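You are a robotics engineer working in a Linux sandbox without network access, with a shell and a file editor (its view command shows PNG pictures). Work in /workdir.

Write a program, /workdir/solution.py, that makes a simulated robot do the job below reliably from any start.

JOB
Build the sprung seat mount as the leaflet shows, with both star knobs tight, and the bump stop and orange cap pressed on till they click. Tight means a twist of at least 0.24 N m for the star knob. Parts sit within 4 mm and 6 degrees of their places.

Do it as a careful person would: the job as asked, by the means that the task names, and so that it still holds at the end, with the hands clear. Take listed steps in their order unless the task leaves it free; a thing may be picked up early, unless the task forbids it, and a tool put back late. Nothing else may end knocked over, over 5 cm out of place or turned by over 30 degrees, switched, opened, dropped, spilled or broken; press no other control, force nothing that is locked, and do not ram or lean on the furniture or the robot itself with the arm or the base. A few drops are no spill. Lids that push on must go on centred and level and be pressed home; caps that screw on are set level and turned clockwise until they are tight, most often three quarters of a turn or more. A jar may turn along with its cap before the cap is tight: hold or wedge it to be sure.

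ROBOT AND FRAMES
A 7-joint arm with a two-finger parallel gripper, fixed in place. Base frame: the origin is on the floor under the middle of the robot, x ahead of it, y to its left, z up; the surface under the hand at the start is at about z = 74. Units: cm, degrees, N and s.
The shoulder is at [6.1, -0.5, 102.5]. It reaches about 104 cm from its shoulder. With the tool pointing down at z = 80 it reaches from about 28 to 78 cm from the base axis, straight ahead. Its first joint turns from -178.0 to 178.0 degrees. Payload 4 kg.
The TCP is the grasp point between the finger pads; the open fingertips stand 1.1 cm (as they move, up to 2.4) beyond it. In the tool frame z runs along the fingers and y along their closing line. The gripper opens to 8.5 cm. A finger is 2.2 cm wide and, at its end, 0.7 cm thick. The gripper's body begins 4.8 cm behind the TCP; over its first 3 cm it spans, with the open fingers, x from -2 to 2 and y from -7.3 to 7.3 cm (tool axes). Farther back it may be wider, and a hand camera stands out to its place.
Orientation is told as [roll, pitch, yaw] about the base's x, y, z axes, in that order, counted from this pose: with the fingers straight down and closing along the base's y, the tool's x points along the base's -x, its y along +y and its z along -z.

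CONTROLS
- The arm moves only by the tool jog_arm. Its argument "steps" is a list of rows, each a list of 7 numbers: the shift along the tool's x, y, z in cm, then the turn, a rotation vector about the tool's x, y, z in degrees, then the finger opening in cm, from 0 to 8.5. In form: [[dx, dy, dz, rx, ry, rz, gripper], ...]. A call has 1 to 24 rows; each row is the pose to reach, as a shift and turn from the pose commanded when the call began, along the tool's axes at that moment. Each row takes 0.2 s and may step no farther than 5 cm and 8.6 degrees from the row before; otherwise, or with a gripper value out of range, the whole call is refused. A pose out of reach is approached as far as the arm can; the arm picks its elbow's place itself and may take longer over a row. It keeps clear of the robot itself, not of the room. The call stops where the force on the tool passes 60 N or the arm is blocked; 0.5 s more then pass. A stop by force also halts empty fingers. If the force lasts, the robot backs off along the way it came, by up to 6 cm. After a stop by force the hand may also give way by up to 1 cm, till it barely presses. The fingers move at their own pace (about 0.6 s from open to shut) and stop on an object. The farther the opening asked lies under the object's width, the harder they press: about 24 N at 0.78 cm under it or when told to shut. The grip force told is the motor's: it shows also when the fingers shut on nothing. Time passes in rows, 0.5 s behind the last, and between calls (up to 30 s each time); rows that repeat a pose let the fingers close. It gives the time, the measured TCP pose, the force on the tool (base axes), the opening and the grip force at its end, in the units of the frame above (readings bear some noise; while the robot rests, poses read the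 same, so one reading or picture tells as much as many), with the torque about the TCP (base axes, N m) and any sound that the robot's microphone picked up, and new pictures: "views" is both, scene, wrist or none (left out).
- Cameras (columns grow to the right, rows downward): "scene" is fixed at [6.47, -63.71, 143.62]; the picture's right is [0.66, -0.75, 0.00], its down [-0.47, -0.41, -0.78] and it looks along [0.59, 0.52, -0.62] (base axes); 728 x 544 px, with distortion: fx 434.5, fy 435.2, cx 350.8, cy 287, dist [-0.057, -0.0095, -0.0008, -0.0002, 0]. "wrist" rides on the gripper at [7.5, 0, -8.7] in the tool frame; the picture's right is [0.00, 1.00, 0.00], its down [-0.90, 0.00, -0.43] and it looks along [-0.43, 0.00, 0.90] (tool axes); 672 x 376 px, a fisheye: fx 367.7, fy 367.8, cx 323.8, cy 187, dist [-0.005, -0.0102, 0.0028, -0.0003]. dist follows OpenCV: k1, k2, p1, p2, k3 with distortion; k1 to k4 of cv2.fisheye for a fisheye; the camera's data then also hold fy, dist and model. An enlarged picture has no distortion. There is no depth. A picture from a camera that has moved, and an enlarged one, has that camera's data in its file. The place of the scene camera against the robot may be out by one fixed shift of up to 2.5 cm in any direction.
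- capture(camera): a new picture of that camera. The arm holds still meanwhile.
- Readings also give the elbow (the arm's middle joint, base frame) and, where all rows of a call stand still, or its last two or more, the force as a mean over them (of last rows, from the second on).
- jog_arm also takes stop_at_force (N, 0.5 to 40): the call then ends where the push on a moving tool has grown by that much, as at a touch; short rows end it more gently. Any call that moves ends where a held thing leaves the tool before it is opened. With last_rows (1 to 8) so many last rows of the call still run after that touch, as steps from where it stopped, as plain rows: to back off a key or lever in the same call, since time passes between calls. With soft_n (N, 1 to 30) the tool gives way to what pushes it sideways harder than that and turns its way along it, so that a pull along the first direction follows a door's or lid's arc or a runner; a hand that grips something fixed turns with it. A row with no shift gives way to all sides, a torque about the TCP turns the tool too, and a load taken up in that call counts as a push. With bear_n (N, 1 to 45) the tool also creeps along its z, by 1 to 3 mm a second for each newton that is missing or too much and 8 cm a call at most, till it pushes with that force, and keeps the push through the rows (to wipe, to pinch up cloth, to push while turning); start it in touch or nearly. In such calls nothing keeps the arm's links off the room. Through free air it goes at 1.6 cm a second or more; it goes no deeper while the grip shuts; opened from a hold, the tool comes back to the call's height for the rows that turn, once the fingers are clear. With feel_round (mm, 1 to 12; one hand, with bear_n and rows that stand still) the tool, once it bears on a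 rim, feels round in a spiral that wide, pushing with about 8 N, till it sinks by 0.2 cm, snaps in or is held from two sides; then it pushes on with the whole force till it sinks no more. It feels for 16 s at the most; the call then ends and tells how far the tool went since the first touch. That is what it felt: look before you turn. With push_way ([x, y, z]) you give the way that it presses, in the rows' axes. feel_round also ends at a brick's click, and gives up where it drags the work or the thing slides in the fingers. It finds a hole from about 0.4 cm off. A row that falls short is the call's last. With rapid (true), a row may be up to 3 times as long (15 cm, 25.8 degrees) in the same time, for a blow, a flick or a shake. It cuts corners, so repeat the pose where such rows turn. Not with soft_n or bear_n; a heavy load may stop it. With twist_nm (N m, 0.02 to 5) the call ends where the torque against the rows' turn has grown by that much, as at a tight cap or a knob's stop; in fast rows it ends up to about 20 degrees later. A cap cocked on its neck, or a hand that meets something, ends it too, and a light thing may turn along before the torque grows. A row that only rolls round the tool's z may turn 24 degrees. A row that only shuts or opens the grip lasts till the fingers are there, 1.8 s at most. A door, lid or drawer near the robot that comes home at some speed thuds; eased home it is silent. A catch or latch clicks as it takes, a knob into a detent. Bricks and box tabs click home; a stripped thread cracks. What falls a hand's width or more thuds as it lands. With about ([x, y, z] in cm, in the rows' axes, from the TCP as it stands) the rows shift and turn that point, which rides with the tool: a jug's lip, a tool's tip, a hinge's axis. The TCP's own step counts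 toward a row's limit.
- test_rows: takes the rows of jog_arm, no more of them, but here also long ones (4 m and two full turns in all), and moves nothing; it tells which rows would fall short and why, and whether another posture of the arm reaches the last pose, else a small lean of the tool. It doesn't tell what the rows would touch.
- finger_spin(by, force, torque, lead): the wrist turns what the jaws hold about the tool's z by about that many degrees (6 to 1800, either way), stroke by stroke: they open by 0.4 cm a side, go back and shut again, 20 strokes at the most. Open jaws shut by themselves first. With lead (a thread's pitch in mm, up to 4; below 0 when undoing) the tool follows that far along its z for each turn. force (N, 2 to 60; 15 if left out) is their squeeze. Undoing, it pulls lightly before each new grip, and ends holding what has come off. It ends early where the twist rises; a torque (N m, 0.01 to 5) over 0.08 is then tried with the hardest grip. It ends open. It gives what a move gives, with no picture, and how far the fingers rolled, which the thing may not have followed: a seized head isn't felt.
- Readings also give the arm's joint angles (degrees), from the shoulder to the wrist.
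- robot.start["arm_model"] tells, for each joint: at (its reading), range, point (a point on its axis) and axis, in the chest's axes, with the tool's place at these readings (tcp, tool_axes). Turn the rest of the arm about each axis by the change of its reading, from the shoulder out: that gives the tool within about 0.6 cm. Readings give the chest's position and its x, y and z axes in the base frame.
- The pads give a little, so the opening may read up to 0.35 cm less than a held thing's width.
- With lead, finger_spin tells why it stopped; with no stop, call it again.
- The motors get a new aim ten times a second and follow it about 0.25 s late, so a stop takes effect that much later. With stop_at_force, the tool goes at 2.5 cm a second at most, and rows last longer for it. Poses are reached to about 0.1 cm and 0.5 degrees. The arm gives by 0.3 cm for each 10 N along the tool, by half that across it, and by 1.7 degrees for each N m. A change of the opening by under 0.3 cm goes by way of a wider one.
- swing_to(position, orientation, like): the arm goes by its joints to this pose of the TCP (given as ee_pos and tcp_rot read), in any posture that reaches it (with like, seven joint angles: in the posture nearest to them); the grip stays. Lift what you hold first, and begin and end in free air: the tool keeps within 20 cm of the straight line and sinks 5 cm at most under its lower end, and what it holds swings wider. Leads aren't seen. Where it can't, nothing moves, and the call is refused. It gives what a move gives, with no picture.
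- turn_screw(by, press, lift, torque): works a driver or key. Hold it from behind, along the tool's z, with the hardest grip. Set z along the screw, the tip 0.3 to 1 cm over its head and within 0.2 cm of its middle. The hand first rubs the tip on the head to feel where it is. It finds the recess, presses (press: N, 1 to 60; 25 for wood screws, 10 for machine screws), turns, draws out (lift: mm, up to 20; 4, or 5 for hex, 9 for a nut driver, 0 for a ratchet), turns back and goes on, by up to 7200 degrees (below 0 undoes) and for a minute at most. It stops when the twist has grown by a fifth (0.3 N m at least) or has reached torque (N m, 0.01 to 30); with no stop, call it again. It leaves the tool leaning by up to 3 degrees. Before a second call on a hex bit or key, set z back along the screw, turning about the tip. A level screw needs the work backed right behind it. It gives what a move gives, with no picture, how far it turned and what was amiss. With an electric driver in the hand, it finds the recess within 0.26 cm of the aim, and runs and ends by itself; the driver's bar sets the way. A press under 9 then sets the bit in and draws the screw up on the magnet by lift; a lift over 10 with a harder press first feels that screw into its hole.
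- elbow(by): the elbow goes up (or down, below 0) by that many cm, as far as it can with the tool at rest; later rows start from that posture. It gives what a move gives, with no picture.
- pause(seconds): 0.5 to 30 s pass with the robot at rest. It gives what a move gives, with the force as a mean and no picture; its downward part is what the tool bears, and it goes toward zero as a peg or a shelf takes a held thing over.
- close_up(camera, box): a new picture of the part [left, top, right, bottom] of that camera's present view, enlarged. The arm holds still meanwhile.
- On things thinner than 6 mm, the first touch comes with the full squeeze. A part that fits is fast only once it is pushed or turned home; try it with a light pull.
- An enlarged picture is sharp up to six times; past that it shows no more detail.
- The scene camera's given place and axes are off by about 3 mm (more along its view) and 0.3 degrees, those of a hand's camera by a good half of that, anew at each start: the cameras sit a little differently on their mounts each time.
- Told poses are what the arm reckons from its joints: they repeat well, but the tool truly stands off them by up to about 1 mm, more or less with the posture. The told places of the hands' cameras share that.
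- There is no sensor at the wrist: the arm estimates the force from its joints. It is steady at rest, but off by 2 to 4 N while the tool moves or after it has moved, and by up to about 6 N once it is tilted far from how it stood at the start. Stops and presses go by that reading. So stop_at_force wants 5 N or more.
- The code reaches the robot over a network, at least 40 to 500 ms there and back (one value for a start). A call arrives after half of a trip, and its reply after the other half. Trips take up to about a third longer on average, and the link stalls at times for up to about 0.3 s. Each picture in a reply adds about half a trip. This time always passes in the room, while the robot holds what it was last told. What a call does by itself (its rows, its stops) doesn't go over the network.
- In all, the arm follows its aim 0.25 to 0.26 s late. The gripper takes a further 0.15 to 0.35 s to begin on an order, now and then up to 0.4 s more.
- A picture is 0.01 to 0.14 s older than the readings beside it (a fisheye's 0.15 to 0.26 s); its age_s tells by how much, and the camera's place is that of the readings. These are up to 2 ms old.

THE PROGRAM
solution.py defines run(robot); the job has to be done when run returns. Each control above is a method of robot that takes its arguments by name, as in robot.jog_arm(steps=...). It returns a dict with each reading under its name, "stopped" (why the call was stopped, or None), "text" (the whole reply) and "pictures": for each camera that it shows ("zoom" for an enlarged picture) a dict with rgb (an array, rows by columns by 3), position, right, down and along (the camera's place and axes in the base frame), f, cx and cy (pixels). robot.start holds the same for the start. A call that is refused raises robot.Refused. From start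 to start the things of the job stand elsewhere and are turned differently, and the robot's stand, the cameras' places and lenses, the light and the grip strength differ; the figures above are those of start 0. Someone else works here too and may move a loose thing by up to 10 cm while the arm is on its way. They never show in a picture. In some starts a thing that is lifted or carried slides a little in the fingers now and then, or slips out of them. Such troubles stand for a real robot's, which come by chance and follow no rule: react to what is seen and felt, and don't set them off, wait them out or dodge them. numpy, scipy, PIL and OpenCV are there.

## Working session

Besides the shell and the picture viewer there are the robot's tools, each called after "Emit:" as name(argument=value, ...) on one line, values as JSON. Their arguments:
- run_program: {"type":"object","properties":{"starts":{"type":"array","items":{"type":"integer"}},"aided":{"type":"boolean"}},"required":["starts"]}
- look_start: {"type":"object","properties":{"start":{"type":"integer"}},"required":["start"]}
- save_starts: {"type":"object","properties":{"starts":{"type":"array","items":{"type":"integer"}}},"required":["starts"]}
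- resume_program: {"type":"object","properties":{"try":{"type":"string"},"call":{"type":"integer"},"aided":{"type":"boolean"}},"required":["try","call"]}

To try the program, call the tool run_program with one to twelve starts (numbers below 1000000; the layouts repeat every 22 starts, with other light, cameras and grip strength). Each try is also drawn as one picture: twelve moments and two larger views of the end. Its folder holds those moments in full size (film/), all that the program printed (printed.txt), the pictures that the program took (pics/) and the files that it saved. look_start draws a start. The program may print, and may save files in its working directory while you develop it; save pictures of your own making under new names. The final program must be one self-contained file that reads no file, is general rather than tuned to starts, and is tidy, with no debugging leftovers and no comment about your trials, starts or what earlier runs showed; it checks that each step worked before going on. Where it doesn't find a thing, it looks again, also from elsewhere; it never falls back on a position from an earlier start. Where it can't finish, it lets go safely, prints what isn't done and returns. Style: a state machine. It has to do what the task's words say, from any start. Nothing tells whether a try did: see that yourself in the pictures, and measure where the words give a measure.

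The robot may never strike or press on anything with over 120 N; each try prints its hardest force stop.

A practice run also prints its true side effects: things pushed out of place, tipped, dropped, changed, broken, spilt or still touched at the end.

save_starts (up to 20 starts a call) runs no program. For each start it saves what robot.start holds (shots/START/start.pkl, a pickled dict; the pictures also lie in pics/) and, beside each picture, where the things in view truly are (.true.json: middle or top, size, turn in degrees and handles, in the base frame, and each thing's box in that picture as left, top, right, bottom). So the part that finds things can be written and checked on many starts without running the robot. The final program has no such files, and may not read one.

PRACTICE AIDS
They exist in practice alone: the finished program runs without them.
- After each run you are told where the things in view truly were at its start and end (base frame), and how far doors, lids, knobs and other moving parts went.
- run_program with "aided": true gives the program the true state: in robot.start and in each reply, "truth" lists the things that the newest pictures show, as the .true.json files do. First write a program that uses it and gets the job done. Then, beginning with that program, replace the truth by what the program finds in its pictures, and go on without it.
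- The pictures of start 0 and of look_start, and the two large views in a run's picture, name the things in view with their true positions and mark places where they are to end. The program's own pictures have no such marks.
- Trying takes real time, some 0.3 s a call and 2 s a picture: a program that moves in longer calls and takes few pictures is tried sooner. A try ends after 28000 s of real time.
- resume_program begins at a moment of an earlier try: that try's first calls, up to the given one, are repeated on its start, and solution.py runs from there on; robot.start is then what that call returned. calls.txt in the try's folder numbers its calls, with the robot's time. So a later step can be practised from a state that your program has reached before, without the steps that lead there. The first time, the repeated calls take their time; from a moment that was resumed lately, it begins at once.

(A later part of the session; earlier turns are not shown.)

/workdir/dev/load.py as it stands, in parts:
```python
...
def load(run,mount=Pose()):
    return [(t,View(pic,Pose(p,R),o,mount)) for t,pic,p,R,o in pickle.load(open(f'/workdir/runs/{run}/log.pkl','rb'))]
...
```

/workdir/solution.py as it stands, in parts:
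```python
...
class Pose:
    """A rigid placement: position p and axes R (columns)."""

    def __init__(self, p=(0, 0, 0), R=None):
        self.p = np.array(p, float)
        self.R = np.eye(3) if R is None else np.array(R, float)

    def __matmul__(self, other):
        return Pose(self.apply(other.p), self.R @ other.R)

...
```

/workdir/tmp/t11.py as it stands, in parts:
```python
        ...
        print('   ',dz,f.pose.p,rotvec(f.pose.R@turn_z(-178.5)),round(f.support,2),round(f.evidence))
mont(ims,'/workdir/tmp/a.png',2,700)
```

Emit:
run_program(starts=[418473,438516,458559,478602,498645,518688,538731,558774,578817,598860,618903,777003])

```text
start 418473: the program ran to its end; ended at 1197 s after 494 calls; force stops 0; side effects: none; picture: runs/037_start418473/film.png
truly, at the start (base frame, cm): mount base middle [53.7, 33.5, 80.1], turned -41.0 degrees; spring seat middle [33.7, 41.1, 75.3], turned -132.0 degrees; coil spring middle [32.2, 65.2, 77.9], turned 26.0 degrees; guide bush middle [57.3, 50.5, 74.9], turned -81.0 degrees; rebound buffer middle [44.7, 14.7, 74.7], turned 122.0 degrees; spring seat middle [21.0, 48.5, 75.3], turned -149.0 degrees; coil spring middle [17.2, 66.0, 77.5], turned 165.0 degrees; guide bush middle [30.3, 55.3, 75.3], turned -153.0 degrees; rebound buffer middle [57.0, 15.9, 74.7], turned 180.0 degrees; bridge plate middle [46.0, 24.8, 78.0], turned -45.0 degrees; bearing race middle [67.5, 38.9, 74.4], turned -153.0 degrees; ball cage middle [93.3, 2.2, 74.4], turned -64.0 degrees; seat flange middle [68.6, 16.6, 75.4], turned -126.0 degrees; star knob middle [76.8, -9.7, 75.4], turned 132.0 degrees; star knob middle [88.0, 28.4, 75.4], turned 37.0 degrees; bump stop middle [38.8, 51.7,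 76.4], turned -27.0 degrees
truly, at the end (base frame, cm): mount base middle [53.6, 33.4, 80.1], turned -42.0 degrees; spring seat middle [47.6, 38.8, 75.7], turned -146.0 degrees; rebound buffer middle [47.7, 38.8, 84.7], turned 141.0 degrees; spring seat middle [59.5, 28.1, 75.7], turned 178.0 degrees; coil spring middle [47.7, 38.8, 79.1], turned 126.0 degrees; guide bush middle [47.7, 38.8, 82.5], turned -176.0 degrees; rebound buffer middle [59.5, 28.0, 84.6], turned -174.0 degrees; bridge plate middle [53.6, 33.5, 86.0], turned -42.0 degrees; seat flange middle [53.7, 33.4, 86.7], turned -110.0 degrees; star knob middle [47.6, 38.8, 86.8], turned -24.0 degrees; star knob middle [59.5, 28.0, 86.7], turned 149.0 degrees; pivot cap middle [53.6, 33.5, 88.6], turned -103.0 degrees; plate rest middle [45.9, 24.8, 74.7], turned -45.0 degrees; kitting tray middle [31.9, 51.9, 74.7], turned -43.0 degrees; leaflet middle [69.9, 66.1, 87.3], turned -35.0 degrees; kitting tray middle [74.6, 11.0, 74.7], turned -45.0 degrees
The spring seat is on.
The spring seat is on.
The bump stop is on.
The coil spring is on.
The coil spring is on.
The guide bush is on.
The guide bush is on.
The bridge plate is on.
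The rebound buffer is on.
The rebound buffer is on.
The star knob is on.
The star knob is on.
The bearing race slipped out of the fingers.
The bearing race is on.
The ball cage is on.
The seat flange is on.
The orange cap is on.
The seat mount is built.

start 438516: the program ran to its end; ended at 1217 s after 499 calls; force stops 0; side effects: none; picture: runs/037_start438516/film.png
truly, at the start (base frame, cm): mount base middle [44.8, 28.8, 80.1], turned -51.0 degrees; spring seat middle [21.6, 49.2, 75.3], turned -129.0 degrees; coil spring middle [8.4, 50.5, 77.9], turned -95.0 degrees; guide bush middle [35.6, 62.7, 74.9], turned 139.0 degrees; rebound buffer middle [80.0, -1.5, 74.7], turned -57.0 degrees; spring seat middle [48.3, 43.2, 74.9], turned 24.0 degrees; coil spring middle [12.1, 41.2, 77.9], turned -43.0 degrees; guide bush middle [9.3, 63.3, 75.1], turned -170.0 degrees; rebound buffer middle [69.5, -1.6, 75.1], turned -177.0 degrees; bridge plate middle [40.5, 11.1, 78.0], turned 142.0 degrees; bearing race middle [58.6, 39.0, 74.4], turned 140.0 degrees; ball cage middle [61.2, 9.1, 74.8], turned -11.0 degrees; seat flange middle [70.4, 12.5, 75.4], turned -137.0 degrees; star knob middle [60.5, -13.5, 75.4], turned -19.0 degrees; star knob middle [86.9, 10.9, 75.4], turned -68.0 degrees; bump stop middle [19.3, 65.9, 76.4], turned 97.0 degrees
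truly, at the end (base frame, cm): mount base middle [44.8, 28.8, 80.1], turned -51.0 degrees; spring seat middle [39.7, 35.0, 75.7], turned -152.0 degrees; rebound buffer middle [49.9, 22.6, 84.7], turned -25.0 degrees; spring seat middle [49.9, 22.7, 75.7], turned 24.0 degrees; coil spring middle [39.7, 35.1, 79.1], turned -81.0 degrees; rebound buffer middle [39.7, 35.0, 84.6], turned -126.0 degrees; bridge plate middle [44.8, 28.9, 86.0], turned 129.0 degrees; seat flange middle [44.8, 28.9, 86.7], turned -111.0 degrees; star knob middle [39.8, 35.0, 86.7], turned -141.0 degrees; star knob middle [49.8, 22.6, 86.8], turned 128.0 degrees; pivot cap middle [44.8, 28.9, 88.6], turned -12.0 degrees; plate rest middle [35.3, 21.2, 74.7], turned -45.0 degrees; kitting tray middle [64.0, 7.4, 74.7], turned -45.0 degrees; leaflet middle [62.2, 62.1, 87.3], turned -44.0 degrees
The spring seat is on.
The spring seat slipped out of the fingers.
The spring seat is on.
The bump stop slipped out of the fingers.
The bump stop is on.
The coil spring is on.
The coil spring is on.
The guide bush is on.
The guide bush is on.
The bridge plate is on.
The rebound buffer is on.
The rebound buffer is on.
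The star knob is on.
The star knob is on.
The bearing race is on.
The ball cage is on.
The seat flange is on.
The orange cap is on.
The seat mount is built.

start 458559: the program ran to its end; ended at 1086 s after 451 calls; force stops 0; side effects: none; picture: runs/037_start458559/film.png
truly, at the start (base frame, cm): mount base middle [49.3, 32.1, 80.1], turned -40.0 degrees; spring seat middle [32.1, 73.1, 74.9], turned 46.0 degrees; coil spring middle [23.1, 55.9, 77.9], turned -114.0 degrees; guide bush middle [29.4, 51.5, 75.3], turned 5.0 degrees; rebound buffer middle [79.0, 2.1, 74.7], turned 153.0 degrees; spring seat middle [19.4, 45.6, 75.3], turned 18.0 degrees; coil spring middle [22.8, 75.8, 77.5], turned 13.0 degrees; guide bush middle [47.9, 48.8, 74.9], turned -41.0 degrees; rebound buffer middle [63.2, 7.9, 75.1], turned -20.0 degrees; bridge plate middle [47.1, 13.1, 78.0], turned 141.0 degrees; bearing race middle [80.4, 13.9, 74.8], turned 59.0 degrees; ball cage middle [77.2, -7.2, 74.4], turned 76.0 degrees; seat flange middle [69.4, 17.3, 75.4], turned -134.0 degrees; star knob middle [59.2, 3.0, 75.8], turned 55.0 degrees; star knob middle [68.4, 1.5, 75.8], turned -151.0 degrees; bump stop middle [56.4, 49.6, 76.0], turned -109.0 degrees
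truly, at the end (base frame, cm): mount base middle [49.2, 32.1, 80.1], turned -40.0 degrees; spring seat middle [55.3, 27.0, 75.7], turned 4.0 degrees; coil spring middle [43.1, 37.2, 79.1], turned -152.0 degrees; rebound buffer middle [55.4, 27.0, 84.7], turned 175.0 degrees; spring seat middle [43.1, 37.2, 75.7], turned -14.0 degrees; coil spring middle [55.4, 27.0, 79.1], turned -44.0 degrees; rebound buffer middle [43.1, 37.1, 84.6], turned 7.0 degrees; bridge plate middle [49.3, 32.0, 86.0], turned 140.0 degrees; seat flange middle [49.2, 32.0, 86.7], turned -110.0 degrees; star knob middle [43.1, 37.2, 86.7], turned -151.0 degrees; star knob middle [55.4, 26.9, 86.8], turned 67.0 degrees; pivot cap middle [49.3, 32.0, 88.6], turned -157.0 degrees; plate rest middle [37.7, 23.9, 74.7], turned -45.0 degrees; kitting tray middle [66.3, 10.0, 74.7], turned -45.0 degrees; leaflet middle [66.9, 63.7, 87.3], turned -37.0 degrees; kitting tray middle [25.1, 53.4, 74.7], turned -45.0 degrees
The spring seat is on.
The spring seat is on.
The bump stop is on.
The coil spring is on.
The coil spring is on.
The guide bush is on.
The guide bush is on.
The bridge plate is on.
The rebound buffer is on.
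The rebound buffer is on.
The star knob is on.
The star knob is on.
The bearing race is on.
The ball cage is on.
The seat flange is on.
The orange cap is on.
The seat mount is built.

start 478602: the program ran to its end; ended at 1002 s after 447 calls; force stops 0; side effects: none; picture: runs/037_start478602/film.png
truly, at the start (base frame, cm): mount base middle [43.5, 35.7, 80.1], turned -42.0 degrees; spring seat middle [20.8, 53.5, 75.3], turned 144.0 degrees; coil spring middle [13.1, 57.4, 77.9], turned 48.0 degrees; guide bush middle [27.1, 35.8, 74.9], turned 15.0 degrees; rebound buffer middle [59.6, 36.5, 74.7], turned -41.0 degrees; spring seat middle [6.1, 50.9, 75.3], turned 105.0 degrees; coil spring middle [22.4, 29.4, 77.5], turned -29.0 degrees; guide bush middle [9.3, 68.5, 74.9], turned 16.0 degrees; rebound buffer middle [63.5, 1.2, 75.1], turned 58.0 degrees; bridge plate middle [37.6, 23.1, 78.0], turned -36.0 degrees; bearing race middle [73.7, 25.5, 74.4], turned 26.0 degrees; ball cage middle [36.0, 14.0, 74.4], turned -143.0 degrees; seat flange middle [56.8, 19.1, 75.4], turned 138.0 degrees; star knob middle [44.9, 0.0, 75.4], turned 2.0 degrees; star knob middle [62.2, -10.2, 75.4], turned 90.0 degrees; bump stop middle [44.9, 50.9, 76.0], turned -102.0 degrees
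truly, at the end (base frame, cm): mount base middle [43.4, 35.6, 80.1], turned -43.0 degrees; spring seat middle [49.2, 30.2, 75.7], turned 106.0 degrees; rebound buffer middle [37.6, 41.1, 84.7], turned -27.0 degrees; spring seat middle [37.5, 41.1, 75.7], turned 73.0 degrees; coil spring middle [37.6, 41.1, 79.1], turned -40.0 degrees; rebound buffer middle [49.4, 30.2, 84.6], turned 96.0 degrees; bridge plate middle [43.5, 35.6, 86.0], turned -43.0 degrees; seat flange middle [43.5, 35.6, 86.7], turned 163.0 degrees; star knob middle [37.6, 41.1, 86.8], turned -172.0 degrees; star knob middle [49.3, 30.2, 86.7], turned -65.0 degrees; pivot cap middle [43.5, 35.6, 88.6], turned 54.0 degrees; plate rest middle [31.8, 24.8, 74.7], turned -45.0 degrees; leaflet middle [65.0, 56.9, 87.3], turned -35.0 degrees; kitting tray middle [60.5, 11.0, 74.7], turned -45.0 degrees; kitting tray middle [18.0, 53.4, 74.7], turned -45.0 degrees
The spring seat is on.
The spring seat is on.
The bump stop is on.
The coil spring is on.
The coil spring is on.
The guide bush is on.
The guide bush is on.
The bridge plate is on.
The rebound buffer is on.
The rebound buffer is on.
The star knob is on.
The star knob is on.
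The bearing race is on.
The ball cage is on.
The seat flange is on.
The orange cap is on.
The seat mount is built.

start 498645: the program ran to its end; ended at 1127 s after 465 calls; force stops 0; side effects: none; picture: runs/037_start498645/film.png
truly, at the start (base frame, cm): mount base middle [54.1, -4.6, 80.1], turned 178.0 degrees; spring seat middle [52.8, 32.3, 75.3], turned -171.0 degrees; coil spring middle [65.1, 21.2, 77.5], turned -84.0 degrees; guide bush middle [29.8, 14.9, 75.3], turned -165.0 degrees; rebound buffer middle [36.6, -45.9, 75.1], turned -159.0 degrees; spring seat middle [44.0, 24.1, 75.3], turned 91.0 degrees; coil spring middle [49.2, 6.0, 77.5], turned 14.0 degrees; guide bush middle [43.3, 39.8, 74.9], turned -72.0 degrees; rebound buffer middle [25.8, -27.8, 74.7], turned -130.0 degrees; bridge plate middle [31.9, -8.4, 77.7], turned -98.0 degrees; bearing race middle [55.0, -27.2, 74.8], turned -73.0 degrees; ball cage middle [33.9, -11.0, 74.5], turned -162.0 degrees; seat flange middle [53.6, -40.9, 75.4], turned 97.0 degrees; star knob middle [48.3, -16.5, 75.4], turned -157.0 degrees; star knob middle [58.8, -54.8, 75.4], turned -106.0 degrees; bump stop middle [36.1, 12.7, 76.4], turned -86.0 degrees
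truly, at the end (base frame, cm): mount base middle [54.1, -4.6, 80.1], turned 178.0 degrees; spring seat middle [62.1, -4.8, 75.7], turned 152.0 degrees; coil spring middle [62.1, -4.8, 79.1], turned -94.0 degrees; guide bush middle [46.1, -4.3, 82.5], turned 137.0 degrees; rebound buffer middle [62.1, -4.8, 84.6], turned -108.0 degrees; spring seat middle [46.1, -4.3, 75.7], turned 51.0 degrees; coil spring middle [46.1, -4.4, 79.1], turned -3.0 degrees; rebound buffer middle [46.1, -4.3, 84.7], turned -73.0 degrees; bridge plate middle [54.1, -4.5, 86.0], turned -1.0 degrees; seat flange middle [54.1, -4.5, 86.7], turned 125.0 degrees; star knob middle [46.1, -4.4, 86.8], turned 145.0 degrees; star knob middle [62.0, -4.8, 86.7], turned 50.0 degrees; bump stop middle [54.1, -4.6, 76.8], turned -104.0 degrees; pivot cap middle [54.1, -4.5, 88.6], turned 90.0 degrees; plate rest middle [34.1, 2.5, 74.7], turned -83.0 degrees; leaflet middle [84.8, -4.1, 87.3], turned -93.0 degrees
The spring seat is on.
The spring seat is on.
The bump stop is on.
The coil spring is on.
The coil spring is on.
The guide bush is on.
The guide bush is on.
The bridge plate is on.
The rebound buffer is on.
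The rebound buffer is on.
The star knob is on.
The star knob is on.
The bearing race is on.
The ball cage is on.
The seat flange is on.
The orange cap is on.
The seat mount is built.

start 518688: the program ran to its end; ended at 1011 s after 474 calls; force stops 0; side effects: none; picture: runs/037_start518688/film.png
truly, at the start (base frame, cm): mount base middle [54.9, -18.8, 80.1], turned -177.0 degrees; spring seat middle [55.0, 5.6, 75.3], turned 174.0 degrees; coil spring middle [47.6, 19.6, 77.9], turned 179.0 degrees; guide bush middle [46.3, -5.8, 74.9], turned 12.0 degrees; rebound buffer middle [37.5, -28.7, 74.7], turned 9.0 degrees; spring seat middle [53.8, 12.7, 75.3], turned -97.0 degrees; coil spring middle [64.5, -4.7, 77.5], turned 36.0 degrees; guide bush middle [44.5, 27.4, 75.3], turned 158.0 degrees; rebound buffer middle [29.8, -30.8, 74.7], turned 78.0 degrees; bridge plate middle [34.6, -13.4, 78.0], turned -86.0 degrees; bearing race middle [40.1, -38.1, 74.8], turned -19.0 degrees; ball cage middle [39.2, -45.1, 74.8], turned 95.0 degrees; seat flange middle [59.0, -42.1, 75.4], turned -118.0 degrees; star knob middle [28.6, -54.0, 75.4], turned 76.0 degrees; star knob middle [55.7, -57.8, 75.8], turned -71.0 degrees; bump stop middle [66.6, 22.8, 76.0], turned -119.0 degrees
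truly, at the end (base frame, cm): mount base middle [54.9, -18.7, 80.1], turned -177.0 degrees; spring seat middle [62.9, -18.2, 75.7], turned 149.0 degrees; coil spring middle [62.9, -18.1, 79.1], turned 132.0 degrees; rebound buffer middle [46.9, -19.2, 84.7], turned 23.0 degrees; spring seat middle [46.9, -19.2, 75.7], turned -136.0 degrees; coil spring middle [46.9, -19.2, 79.1], turned 15.0 degrees; guide bush middle [46.9, -19.2, 82.5], turned 97.0 degrees; rebound buffer middle [62.8, -18.2, 84.6], turned 111.0 degrees; bridge plate middle [54.9, -18.7, 86.0], turned 4.0 degrees; bearing race middle [54.8, -18.7, 84.4], turned 21.0 degrees; seat flange middle [54.8, -18.7, 86.7], turned -102.0 degrees; star knob middle [46.9, -19.2, 86.8], turned -7.0 degrees; star knob middle [62.8, -18.3, 86.7], turned 31.0 degrees; bump stop middle [54.9, -18.7, 76.8], turned -164.0 degrees; pivot cap middle [54.9, -18.7, 88.6], turned 100.0 degrees; plate rest middle [34.6, -13.4, 74.7], turned -86.0 degrees
The spring seat is on.
The spring seat is on.
The bump stop is on.
The coil spring is on.
The coil spring is on.
The guide bush is on.
The guide bush is on.
The bridge plate is on.
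The rebound buffer is on.
The rebound buffer is on.
The star knob is on.
The star knob is on.
The bearing race is on.
The ball cage is on.
The seat flange is on.
The orange cap is on.
The seat mount is built.

start 538731: the program ran to its end; ended at 1189 s after 454 calls; force stops 0; side effects: none; picture: runs/037_start538731/film.png
truly, at the start (base frame, cm): mount base middle [52.6, -10.0, 80.1], turned -82.0 degrees; spring seat middle [35.1, 10.2, 75.3], turned -4.0 degrees; coil spring middle [65.0, 13.0, 77.5], turned 94.0 degrees; guide bush middle [50.2, 17.4, 75.3], turned -73.0 degrees; rebound buffer middle [33.0, -22.8, 74.7], turned 94.0 degrees; spring seat middle [32.9, 19.2, 75.3], turned -5.0 degrees; coil spring middle [65.1, -1.6, 77.5], turned 42.0 degrees; guide bush middle [43.2, 10.1, 75.3], turned -76.0 degrees; rebound buffer middle [26.6, -32.8, 74.7], turned 87.0 degrees; bridge plate middle [30.0, -5.1, 77.9], turned 134.0 degrees; bearing race middle [32.8, -59.4, 74.4], turned -15.0 degrees; ball cage middle [39.7, -22.2, 74.4], turned 169.0 degrees; seat flange middle [52.9, -36.8, 75.4], turned -111.0 degrees; star knob middle [27.3, -50.4, 75.4], turned -25.0 degrees; star knob middle [37.6, -50.5, 75.8], turned -166.0 degrees; bump stop middle [52.5, 25.3, 76.4], turned 151.0 degrees
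truly, at the end (base frame, cm): mount base middle [52.5, -10.0, 80.1], turned -83.0 degrees; spring seat middle [51.5, -2.1, 75.7], turned -30.0 degrees; coil spring middle [53.7, -18.0, 79.1], turned 62.0 degrees; guide bush middle [53.6, -17.9, 82.5], turned -118.0 degrees; rebound buffer middle [51.4, -2.2, 84.6], turned 129.0 degrees; spring seat middle [53.6, -17.9, 75.7], turned -56.0 degrees; coil spring middle [51.6, -2.0, 79.1], turned 38.0 degrees; rebound buffer middle [53.6, -17.9, 84.7], turned 130.0 degrees; bridge plate middle [52.5, -10.1, 86.0], turned 97.0 degrees; seat flange middle [52.6, -10.0, 86.7], turned -84.0 degrees; star knob middle [51.5, -2.1, 86.7], turned 26.0 degrees; star knob middle [53.5, -18.0, 86.8], turned 75.0 degrees; bump stop middle [52.5, -10.0, 76.8], turned 99.0 degrees; pivot cap middle [52.5, -10.0, 88.6], turned 34.0 degrees; plate rest middle [33.5, -10.6, 74.7], turned -58.0 degrees; leaflet middle [81.4, -2.8, 87.3], turned -85.0 degrees
The spring seat is on.
The spring seat is on.
The bump stop is on.
The coil spring is on.
The coil spring is on.
The guide bush is on.
The guide bush is on.
The bridge plate is on.
The rebound buffer is on.
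The rebound buffer is on.
The star knob is on.
The star knob is on.
The bearing race is on.
The ball cage is on.
The seat flange is on.
The orange cap is on.
The seat mount is built.

start 558774: the program ran to its end; ended at 1097 s after 447 calls; force stops 0; side effects: none; picture: runs/037_start558774/film.png
truly, at the start (base frame, cm): mount base middle [44.8, 34.7, 80.1], turned -44.0 degrees; spring seat middle [9.8, 47.6, 75.3], turned -75.0 degrees; coil spring middle [39.3, 61.2, 77.5], turned -80.0 degrees; guide bush middle [27.6, 43.0, 75.3], turned 67.0 degrees; rebound buffer middle [54.0, 41.8, 74.7], turned 3.0 degrees; spring seat middle [14.9, 71.7, 74.9], turned 175.0 degrees; coil spring middle [32.4, 57.1, 77.9], turned -150.0 degrees; guide bush middle [49.0, 51.8, 74.9], turned -37.0 degrees; rebound buffer middle [76.6, 29.2, 74.7], turned 38.0 degrees; bridge plate middle [33.6, 21.8, 78.0], turned -95.0 degrees; bearing race middle [65.1, 33.8, 74.4], turned 168.0 degrees; ball cage middle [47.5, 16.3, 74.4], turned 144.0 degrees; seat flange middle [57.2, 9.6, 75.4], turned -28.0 degrees; star knob middle [57.8, -11.6, 75.4], turned -151.0 degrees; star knob middle [52.1, -0.2, 75.8], turned 30.0 degrees; bump stop middle [14.7, 41.0, 76.4], turned -41.0 degrees
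truly, at the end (base frame, cm): mount base middle [44.7, 34.7, 80.1], turned -44.0 degrees; spring seat middle [39.0, 40.3, 75.7], turned -116.0 degrees; coil spring middle [50.5, 29.2, 79.1], turned -106.0 degrees; guide bush middle [39.0, 40.3, 82.5], turned 49.0 degrees; rebound buffer middle [39.1, 40.3, 84.7], turned 11.0 degrees; spring seat middle [50.5, 29.2, 75.7], turned 119.0 degrees; coil spring middle [39.0, 40.4, 79.1], turned -159.0 degrees; rebound buffer middle [50.5, 29.2, 84.6], turned 44.0 degrees; bridge plate middle [44.8, 34.7, 86.0], turned -44.0 degrees; seat flange middle [44.9, 34.7, 86.7], turned 3.0 degrees; star knob middle [50.5, 29.1, 86.7], turned 118.0 degrees; star knob middle [39.0, 40.3, 86.8], turned -175.0 degrees; pivot cap middle [44.8, 34.7, 88.6], turned -75.0 degrees; plate rest middle [33.7, 26.7, 74.7], turned -72.0 degrees; leaflet middle [66.2, 55.8, 87.3], turned -48.0 degrees; kitting tray middle [21.5, 49.9, 74.7], turned -45.0 degrees
The spring seat is on.
The spring seat is on.
The bump stop is on.
The coil spring is on.
The coil spring is on.
The guide bush is on.
The guide bush is on.
The bridge plate is on.
The rebound buffer is on.
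The rebound buffer is on.
The star knob is on.
The star knob is on.
The bearing race is on.
The ball cage is on.
The seat flange is on.
The orange cap is on.
The seat mount is built.

start 578817: the program ran to its end; ended at 1097 s after 456 calls; force stops 0; side effects: none; picture: runs/037_start578817/film.png
truly, at the start (base frame, cm): mount base middle [53.9, 32.0, 80.1], turned -43.0 degrees; spring seat middle [28.1, 66.7, 75.3], turned 142.0 degrees; coil spring middle [37.5, 32.6, 77.5], turned -139.0 degrees; guide bush middle [33.4, 26.6, 74.9], turned -53.0 degrees; rebound buffer middle [49.2, 7.3, 74.7], turned -151.0 degrees; spring seat middle [17.7, 50.1, 75.3], turned 74.0 degrees; coil spring middle [22.9, 60.6, 77.9], turned -87.0 degrees; guide bush middle [56.7, 48.4, 74.9], turned 170.0 degrees; rebound buffer middle [66.0, -15.3, 74.7], turned 34.0 degrees; bridge plate middle [51.7, 15.9, 78.0], turned -38.0 degrees; bearing race middle [68.3, -5.3, 74.8], turned 110.0 degrees; ball cage middle [63.7, 1.2, 74.8], turned -134.0 degrees; seat flange middle [72.6, 18.9, 75.4], turned -2.0 degrees; star knob middle [80.4, 3.1, 75.8], turned 56.0 degrees; star knob middle [74.5, 31.5, 75.4], turned 63.0 degrees; bump stop middle [35.4, 47.0, 76.4], turned 137.0 degrees
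truly, at the end (base frame, cm): mount base middle [53.7, 31.8, 80.1], turned -46.0 degrees; spring seat middle [59.3, 26.1, 75.7], turned 96.0 degrees; coil spring middle [48.2, 37.7, 79.1], turned -142.0 degrees; guide bush middle [48.2, 37.6, 82.5], turned -60.0 degrees; rebound buffer middle [48.2, 37.6, 84.7], turned -116.0 degrees; spring seat middle [48.1, 37.6, 75.7], turned 38.0 degrees; rebound buffer middle [59.3, 26.1, 84.6], turned 70.0 degrees; bridge plate middle [53.8, 31.9, 86.0], turned -46.0 degrees; seat flange middle [53.8, 31.9, 86.7], turned 18.0 degrees; star knob middle [48.1, 37.6, 86.8], turned -82.0 degrees; star knob middle [59.3, 26.1, 86.7], turned 133.0 degrees; pivot cap middle [53.8, 31.8, 88.6], turned -66.0 degrees; plate rest middle [44.7, 17.3, 74.7], turned -27.0 degrees; leaflet middle [79.0, 48.5, 87.3], turned -43.0 degrees; kitting tray middle [71.1, 7.5, 74.7], turned -45.0 degrees; kitting tray middle [29.0, 54.8, 74.7], turned -30.0 degrees
The spring seat is on.
The spring seat is on.
The bump stop is on.
The coil spring is on.
The coil spring is on.
The guide bush is on.
The guide bush is on.
The bridge plate is on.
The rebound buffer is on.
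The rebound buffer is on.
The star knob is on.
The star knob is on.
The bearing race is on.
The ball cage is on.
The seat flange is on.
The orange cap is on.
The seat mount is built.

start 598860: the program ran to its end; ended at 1171 s after 448 calls; force stops 0; side effects: none; picture: runs/037_start598860/film.png
truly, at the start (base frame, cm): mount base middle [50.1, 35.7, 80.1], turned -44.0 degrees; spring seat middle [50.9, 51.3, 74.9], turned 34.0 degrees; coil spring middle [51.1, 62.2, 77.5], turned -8.0 degrees; guide bush middle [23.6, 54.0, 75.3], turned 164.0 degrees; rebound buffer middle [61.3, -7.0, 74.7], turned -88.0 degrees; spring seat middle [19.9, 45.3, 75.3], turned 100.0 degrees; coil spring middle [25.8, 40.1, 77.9], turned -79.0 degrees; guide bush middle [29.3, 29.7, 74.9], turned 56.0 degrees; rebound buffer middle [66.5, 4.7, 75.1], turned -139.0 degrees; bridge plate middle [43.5, 22.1, 78.0], turned 135.0 degrees; bearing race middle [60.4, 10.9, 74.8], turned 61.0 degrees; ball cage middle [43.4, 13.4, 74.4], turned 81.0 degrees; seat flange middle [69.3, 23.3, 75.4], turned -166.0 degrees; star knob middle [79.7, 9.1, 75.8], turned -115.0 degrees; star knob middle [72.6, -5.8, 75.4], turned -117.0 degrees; bump stop middle [9.6, 41.8, 76.0], turned 174.0 degrees
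truly, at the end (base frame, cm): mount base middle [50.1, 35.7, 80.1], turned -44.0 degrees; rebound buffer middle [44.3, 41.3, 84.6], turned -35.0 degrees; spring seat middle [44.4, 41.2, 75.7], turned 73.0 degrees; coil spring middle [44.4, 41.2, 79.1], turned -91.0 degrees; guide bush middle [44.4, 41.2, 82.5], turned 50.0 degrees; rebound buffer middle [55.9, 30.2, 84.7], turned -111.0 degrees; bridge plate middle [50.2, 35.7, 86.0], turned 136.0 degrees; seat flange middle [50.2, 35.6, 86.7], turned -152.0 degrees; star knob middle [55.9, 30.1, 86.8], turned 133.0 degrees; star knob middle [44.4, 41.3, 86.7], turned 34.0 degrees; pivot cap middle [50.2, 35.7, 88.6], turned -9.0 degrees; plate rest middle [38.9, 24.7, 74.7], turned -45.0 degrees; leaflet middle [77.5, 50.8, 87.3], turned -41.0 degrees; kitting tray middle [67.5, 11.0, 74.7], turned -45.0 degrees; kitting tray middle [25.1, 53.4, 74.7], turned -45.0 degrees
The spring seat is on.
The spring seat is on.
The bump stop is on.
The coil spring is on.
The coil spring is on.
The guide bush is on.
The guide bush is on.
The bridge plate is on.
The rebound buffer is on.
The rebound buffer is on.
The star knob is on.
The star knob is on.
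The bearing race is on.
The ball cage is on.
The seat flange is on.
The orange cap is on.
The seat mount is built.

start 618903: the program ran to its end; ended at 1150 s after 458 calls; force stops 0; side effects: none; picture: runs/037_start618903/film.png
truly, at the start (base frame, cm): mount base middle [49.6, 35.0, 80.1], turned 42.0 degrees; spring seat middle [19.4, 54.3, 75.3], turned 172.0 degrees; coil spring middle [42.1, 63.4, 77.5], turned -126.0 degrees; guide bush middle [23.1, 30.9, 75.1], turned 159.0 degrees; rebound buffer middle [59.6, 14.0, 75.1], turned 23.0 degrees; spring seat middle [8.8, 49.6, 75.3], turned -19.0 degrees; coil spring middle [30.6, 65.9, 77.5], turned -150.0 degrees; guide bush middle [11.7, 35.1, 75.1], turned 88.0 degrees; rebound buffer middle [26.1, 17.5, 74.7], turned -71.0 degrees; bridge plate middle [35.4, 21.4, 78.0], turned -45.0 degrees; bearing race middle [46.8, 13.1, 74.4], turned -81.0 degrees; ball cage middle [69.2, 5.8, 74.8], turned 52.0 degrees; seat flange middle [68.1, 17.2, 75.4], turned 130.0 degrees; star knob middle [42.0, 6.1, 75.4], turned -68.0 degrees; star knob middle [78.9, -3.4, 75.4], turned 61.0 degrees; bump stop middle [43.1, 43.4, 76.0], turned 28.0 degrees
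truly, at the end (base frame, cm): mount base middle [49.6, 35.0, 80.1], turned 42.0 degrees; spring seat middle [43.7, 29.6, 75.7], turned 132.0 degrees; coil spring middle [43.7, 29.7, 79.1], turned -151.0 degrees; rebound buffer middle [43.7, 29.6, 84.7], turned 54.0 degrees; spring seat middle [55.4, 40.4, 75.7], turned -62.0 degrees; coil spring middle [55.5, 40.4, 79.1], turned 174.0 degrees; guide bush middle [43.7, 29.6, 82.5], turned 18.0 degrees; rebound buffer middle [55.5, 40.4, 84.6], turned -15.0 degrees; bridge plate middle [49.6, 35.1, 86.0], turned 42.0 degrees; bearing race middle [49.6, 35.1, 84.4], turned -62.0 degrees; seat flange middle [49.6, 35.0, 86.7], turned 106.0 degrees; star knob middle [55.5, 40.4, 86.7], turned 44.0 degrees; star knob middle [43.7, 29.6, 86.8], turned -57.0 degrees; bump stop middle [49.6, 35.0, 76.8], turned 20.0 degrees; pivot cap middle [49.6, 35.1, 88.6], turned -14.0 degrees; leaflet middle [69.3, 53.5, 87.3], turned -39.0 degrees
The spring seat is on.
The spring seat is on.
The bump stop is on.
The coil spring is on.
The coil spring is on.
The guide bush is on.
The guide bush is on.
The bridge plate is on.
The rebound buffer is on.
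The rebound buffer is on.
The star knob is on.
The star knob is on.
The bearing race is on.
The ball cage is on.
The seat flange is on.
The orange cap is on.
The seat mount is built.

start 777003: the program ran to its end; ended at 1044 s after 454 calls; force stops 0; side effects: none; picture: runs/037_start777003/film.png
truly, at the start (base frame, cm): mount base middle [57.2, 33.9, 80.1], turned -42.0 degrees; spring seat middle [31.2, 39.3, 75.3], turned -42.0 degrees; coil spring middle [59.9, 69.9, 77.5], turned 91.0 degrees; guide bush middle [36.4, 58.7, 75.3], turned 25.0 degrees; rebound buffer middle [95.2, 4.8, 74.7], turned -162.0 degrees; spring seat middle [33.7, 49.5, 75.3], turned 0.0 degrees; coil spring middle [14.9, 58.6, 77.5], turned -31.0 degrees; guide bush middle [48.2, 53.9, 75.3], turned -70.0 degrees; rebound buffer middle [68.2, 37.2, 74.7], turned -105.0 degrees; bridge plate middle [44.2, 23.5, 78.0], turned -43.0 degrees; bearing race middle [64.9, 15.4, 74.8], turned -46.0 degrees; ball cage middle [68.2, 2.1, 74.8], turned 37.0 degrees; seat flange middle [81.0, 18.9, 75.4], turned 92.0 degrees; star knob middle [55.5, 14.2, 75.4], turned 54.0 degrees; star knob middle [62.9, -2.7, 75.4], turned 26.0 degrees; bump stop middle [61.3, 43.7, 76.0], turned -34.0 degrees
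truly, at the end (base frame, cm): mount base middle [57.2, 33.9, 80.1], turned -43.0 degrees; spring seat middle [51.2, 39.4, 75.7], turned -59.0 degrees; guide bush middle [51.3, 39.4, 82.5], turned 6.0 degrees; rebound buffer middle [63.1, 28.4, 84.6], turned 153.0 degrees; spring seat middle [63.0, 28.5, 75.7], turned -36.0 degrees; coil spring middle [51.3, 39.4, 79.1], turned -68.0 degrees; rebound buffer middle [51.4, 39.3, 84.7], turned -99.0 degrees; bridge plate middle [57.3, 33.9, 86.0], turned -43.0 degrees; seat flange middle [57.3, 33.9, 86.7], turned 111.0 degrees; star knob middle [51.3, 39.3, 86.8], turned -62.0 degrees; star knob middle [63.1, 28.5, 86.7], turned 88.0 degrees; bump stop middle [57.2, 33.9, 76.8], turned -38.0 degrees; pivot cap middle [57.3, 33.9, 88.6], turned -143.0 degrees; leaflet middle [77.9, 48.7, 87.3], turned -46.0 degrees; plate rest middle [44.2, 23.5, 74.7], turned -43.0 degrees; kitting tray middle [74.6, 11.0, 74.7], turned -45.0 degrees
The spring seat is on.
The spring seat is on.
The bump stop is on.
The coil spring is on.
The coil spring is on.
The guide bush is on.
The guide bush is on.
The bridge plate is on.
The rebound buffer is on.
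The rebound buffer is on.
The star knob is on.
The star knob is on.
The bearing race is on.
The ball cage is on.
The seat flange is on.
The orange cap is on.
The seat mount is built.
```

```bash
cd /workdir; cmp solution.py dev/final_v2.py && cmp solution.py runs/037_start777003/solution.py && echo "final file = the one that ran"; grep -n "open(\|pickle\|truth\|imwrite" solution.py
python - <<'E'
import cv2,glob,json,numpy as np
base={418473:(53.6,33.4),438516:(44.8,28.8),458559:(49.2,32.1),478602:(43.4,35.6),498645:(54.1,-4.6),518688:(54.9,-18.7),538731:(52.5,-10),558774:(44.7,34.7),578817:(53.7,31.8),598860:(50.1,35.7),618903:(49.6,35),777003:(57.2,33.9)}
ims=[]
for s,(x,y) in base.items():
    r=f'/workdir/runs/037_start{s}'; im=cv2.imread(sorted(glob.glob(r+'/film/*.png'))[-1]); j=json.load(open(sorted(glob.glob(r+'/pics/*scene.json'))[0]))
    k=im.shape[1]/cv2.imread(sorted(glob.glob(r+'/pics/*scene.png'))[0]).shape[1]
    q=np.array([j['right'],j['down'],j['along']])@(np.array([x,y,81])-j['position']); u=(j['f']*q[:2]/q[2]+[j['cx'],j['cy']])*k; h=int(19*j['f']*k/q[2])
    c=cv2.resize(cv2.getRectSubPix(im,(2*h,2*h),tuple(map(float,u))),(400,400),interpolation=cv2.INTER_CUBIC)
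    cv2.putText(c,str(s),(5,22),0,0.7,(0,0,0),4); cv2.putText(c,str(s),(5,22),0,0.7,(255,255,255),2); ims.append(c)
cv2.imwrite('/workdir/tmp/a.png',np.vstack([np.hstack(ims[i:i+4]) for i in range(0,12,4)]))
E
```

```text
final file = the one that ran
```

View /workdir/tmp/a.png

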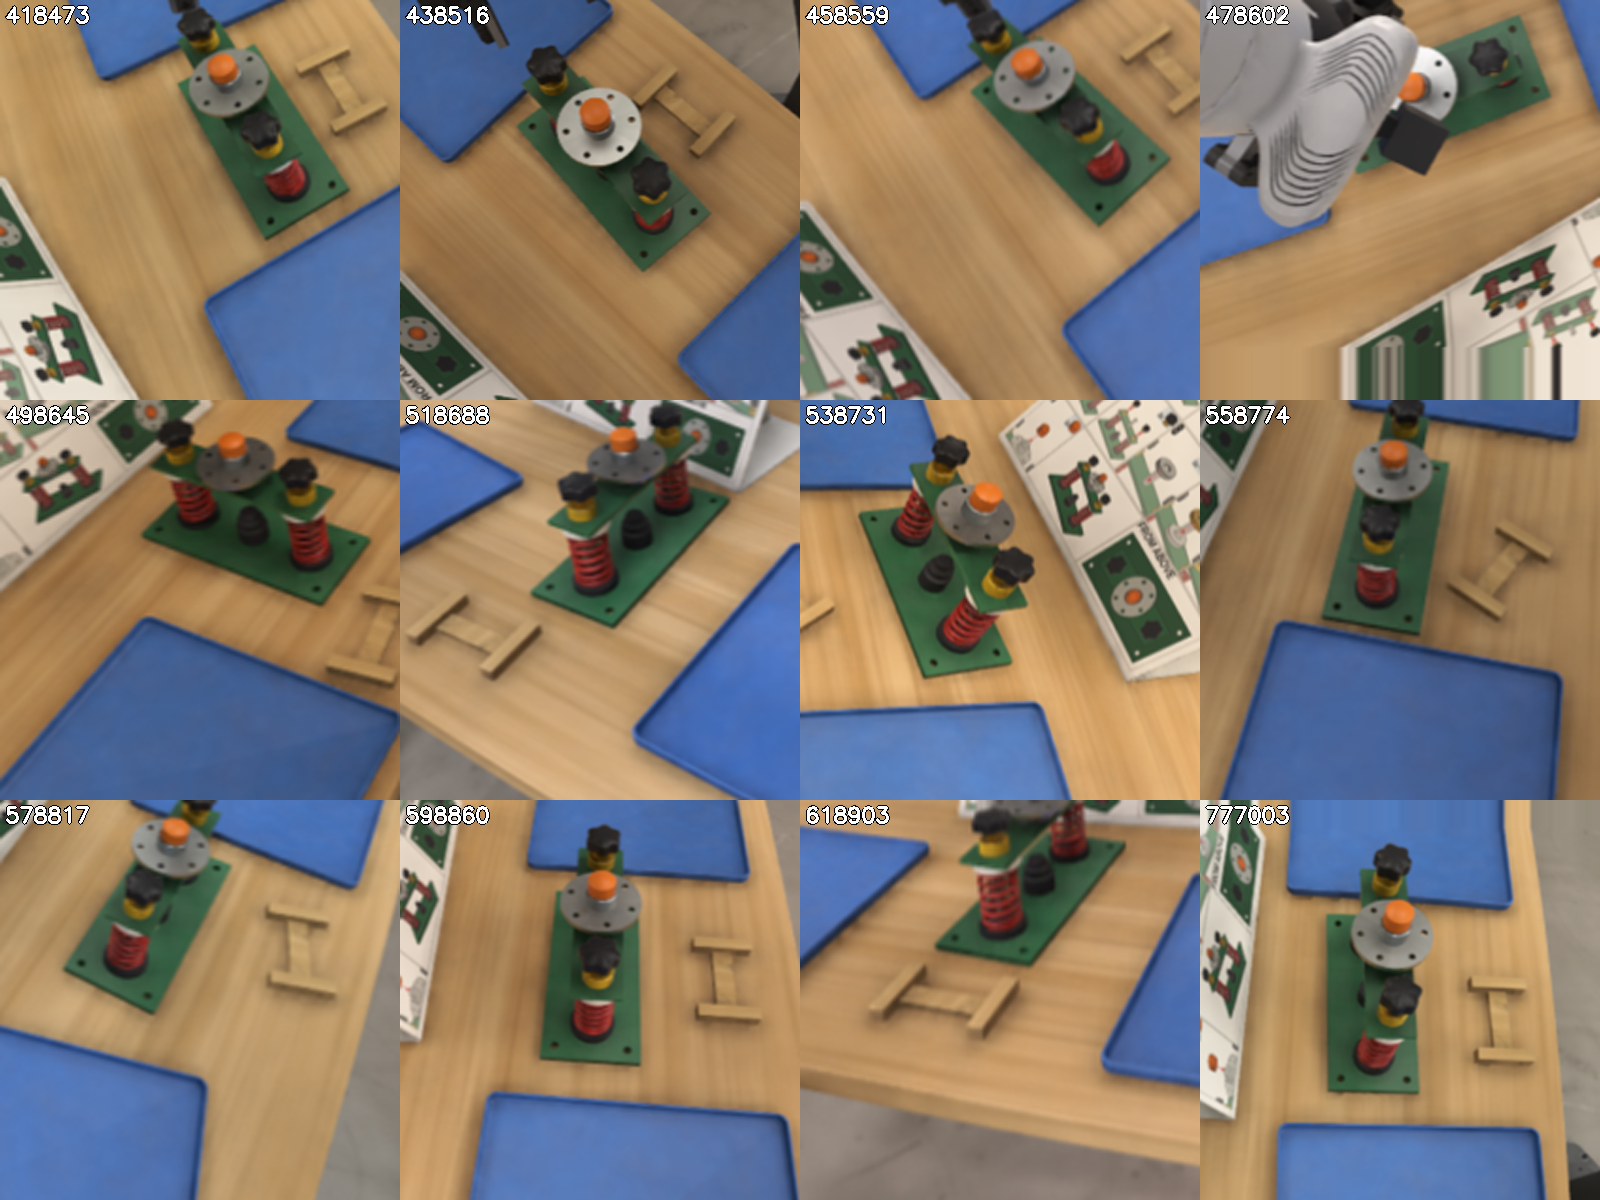

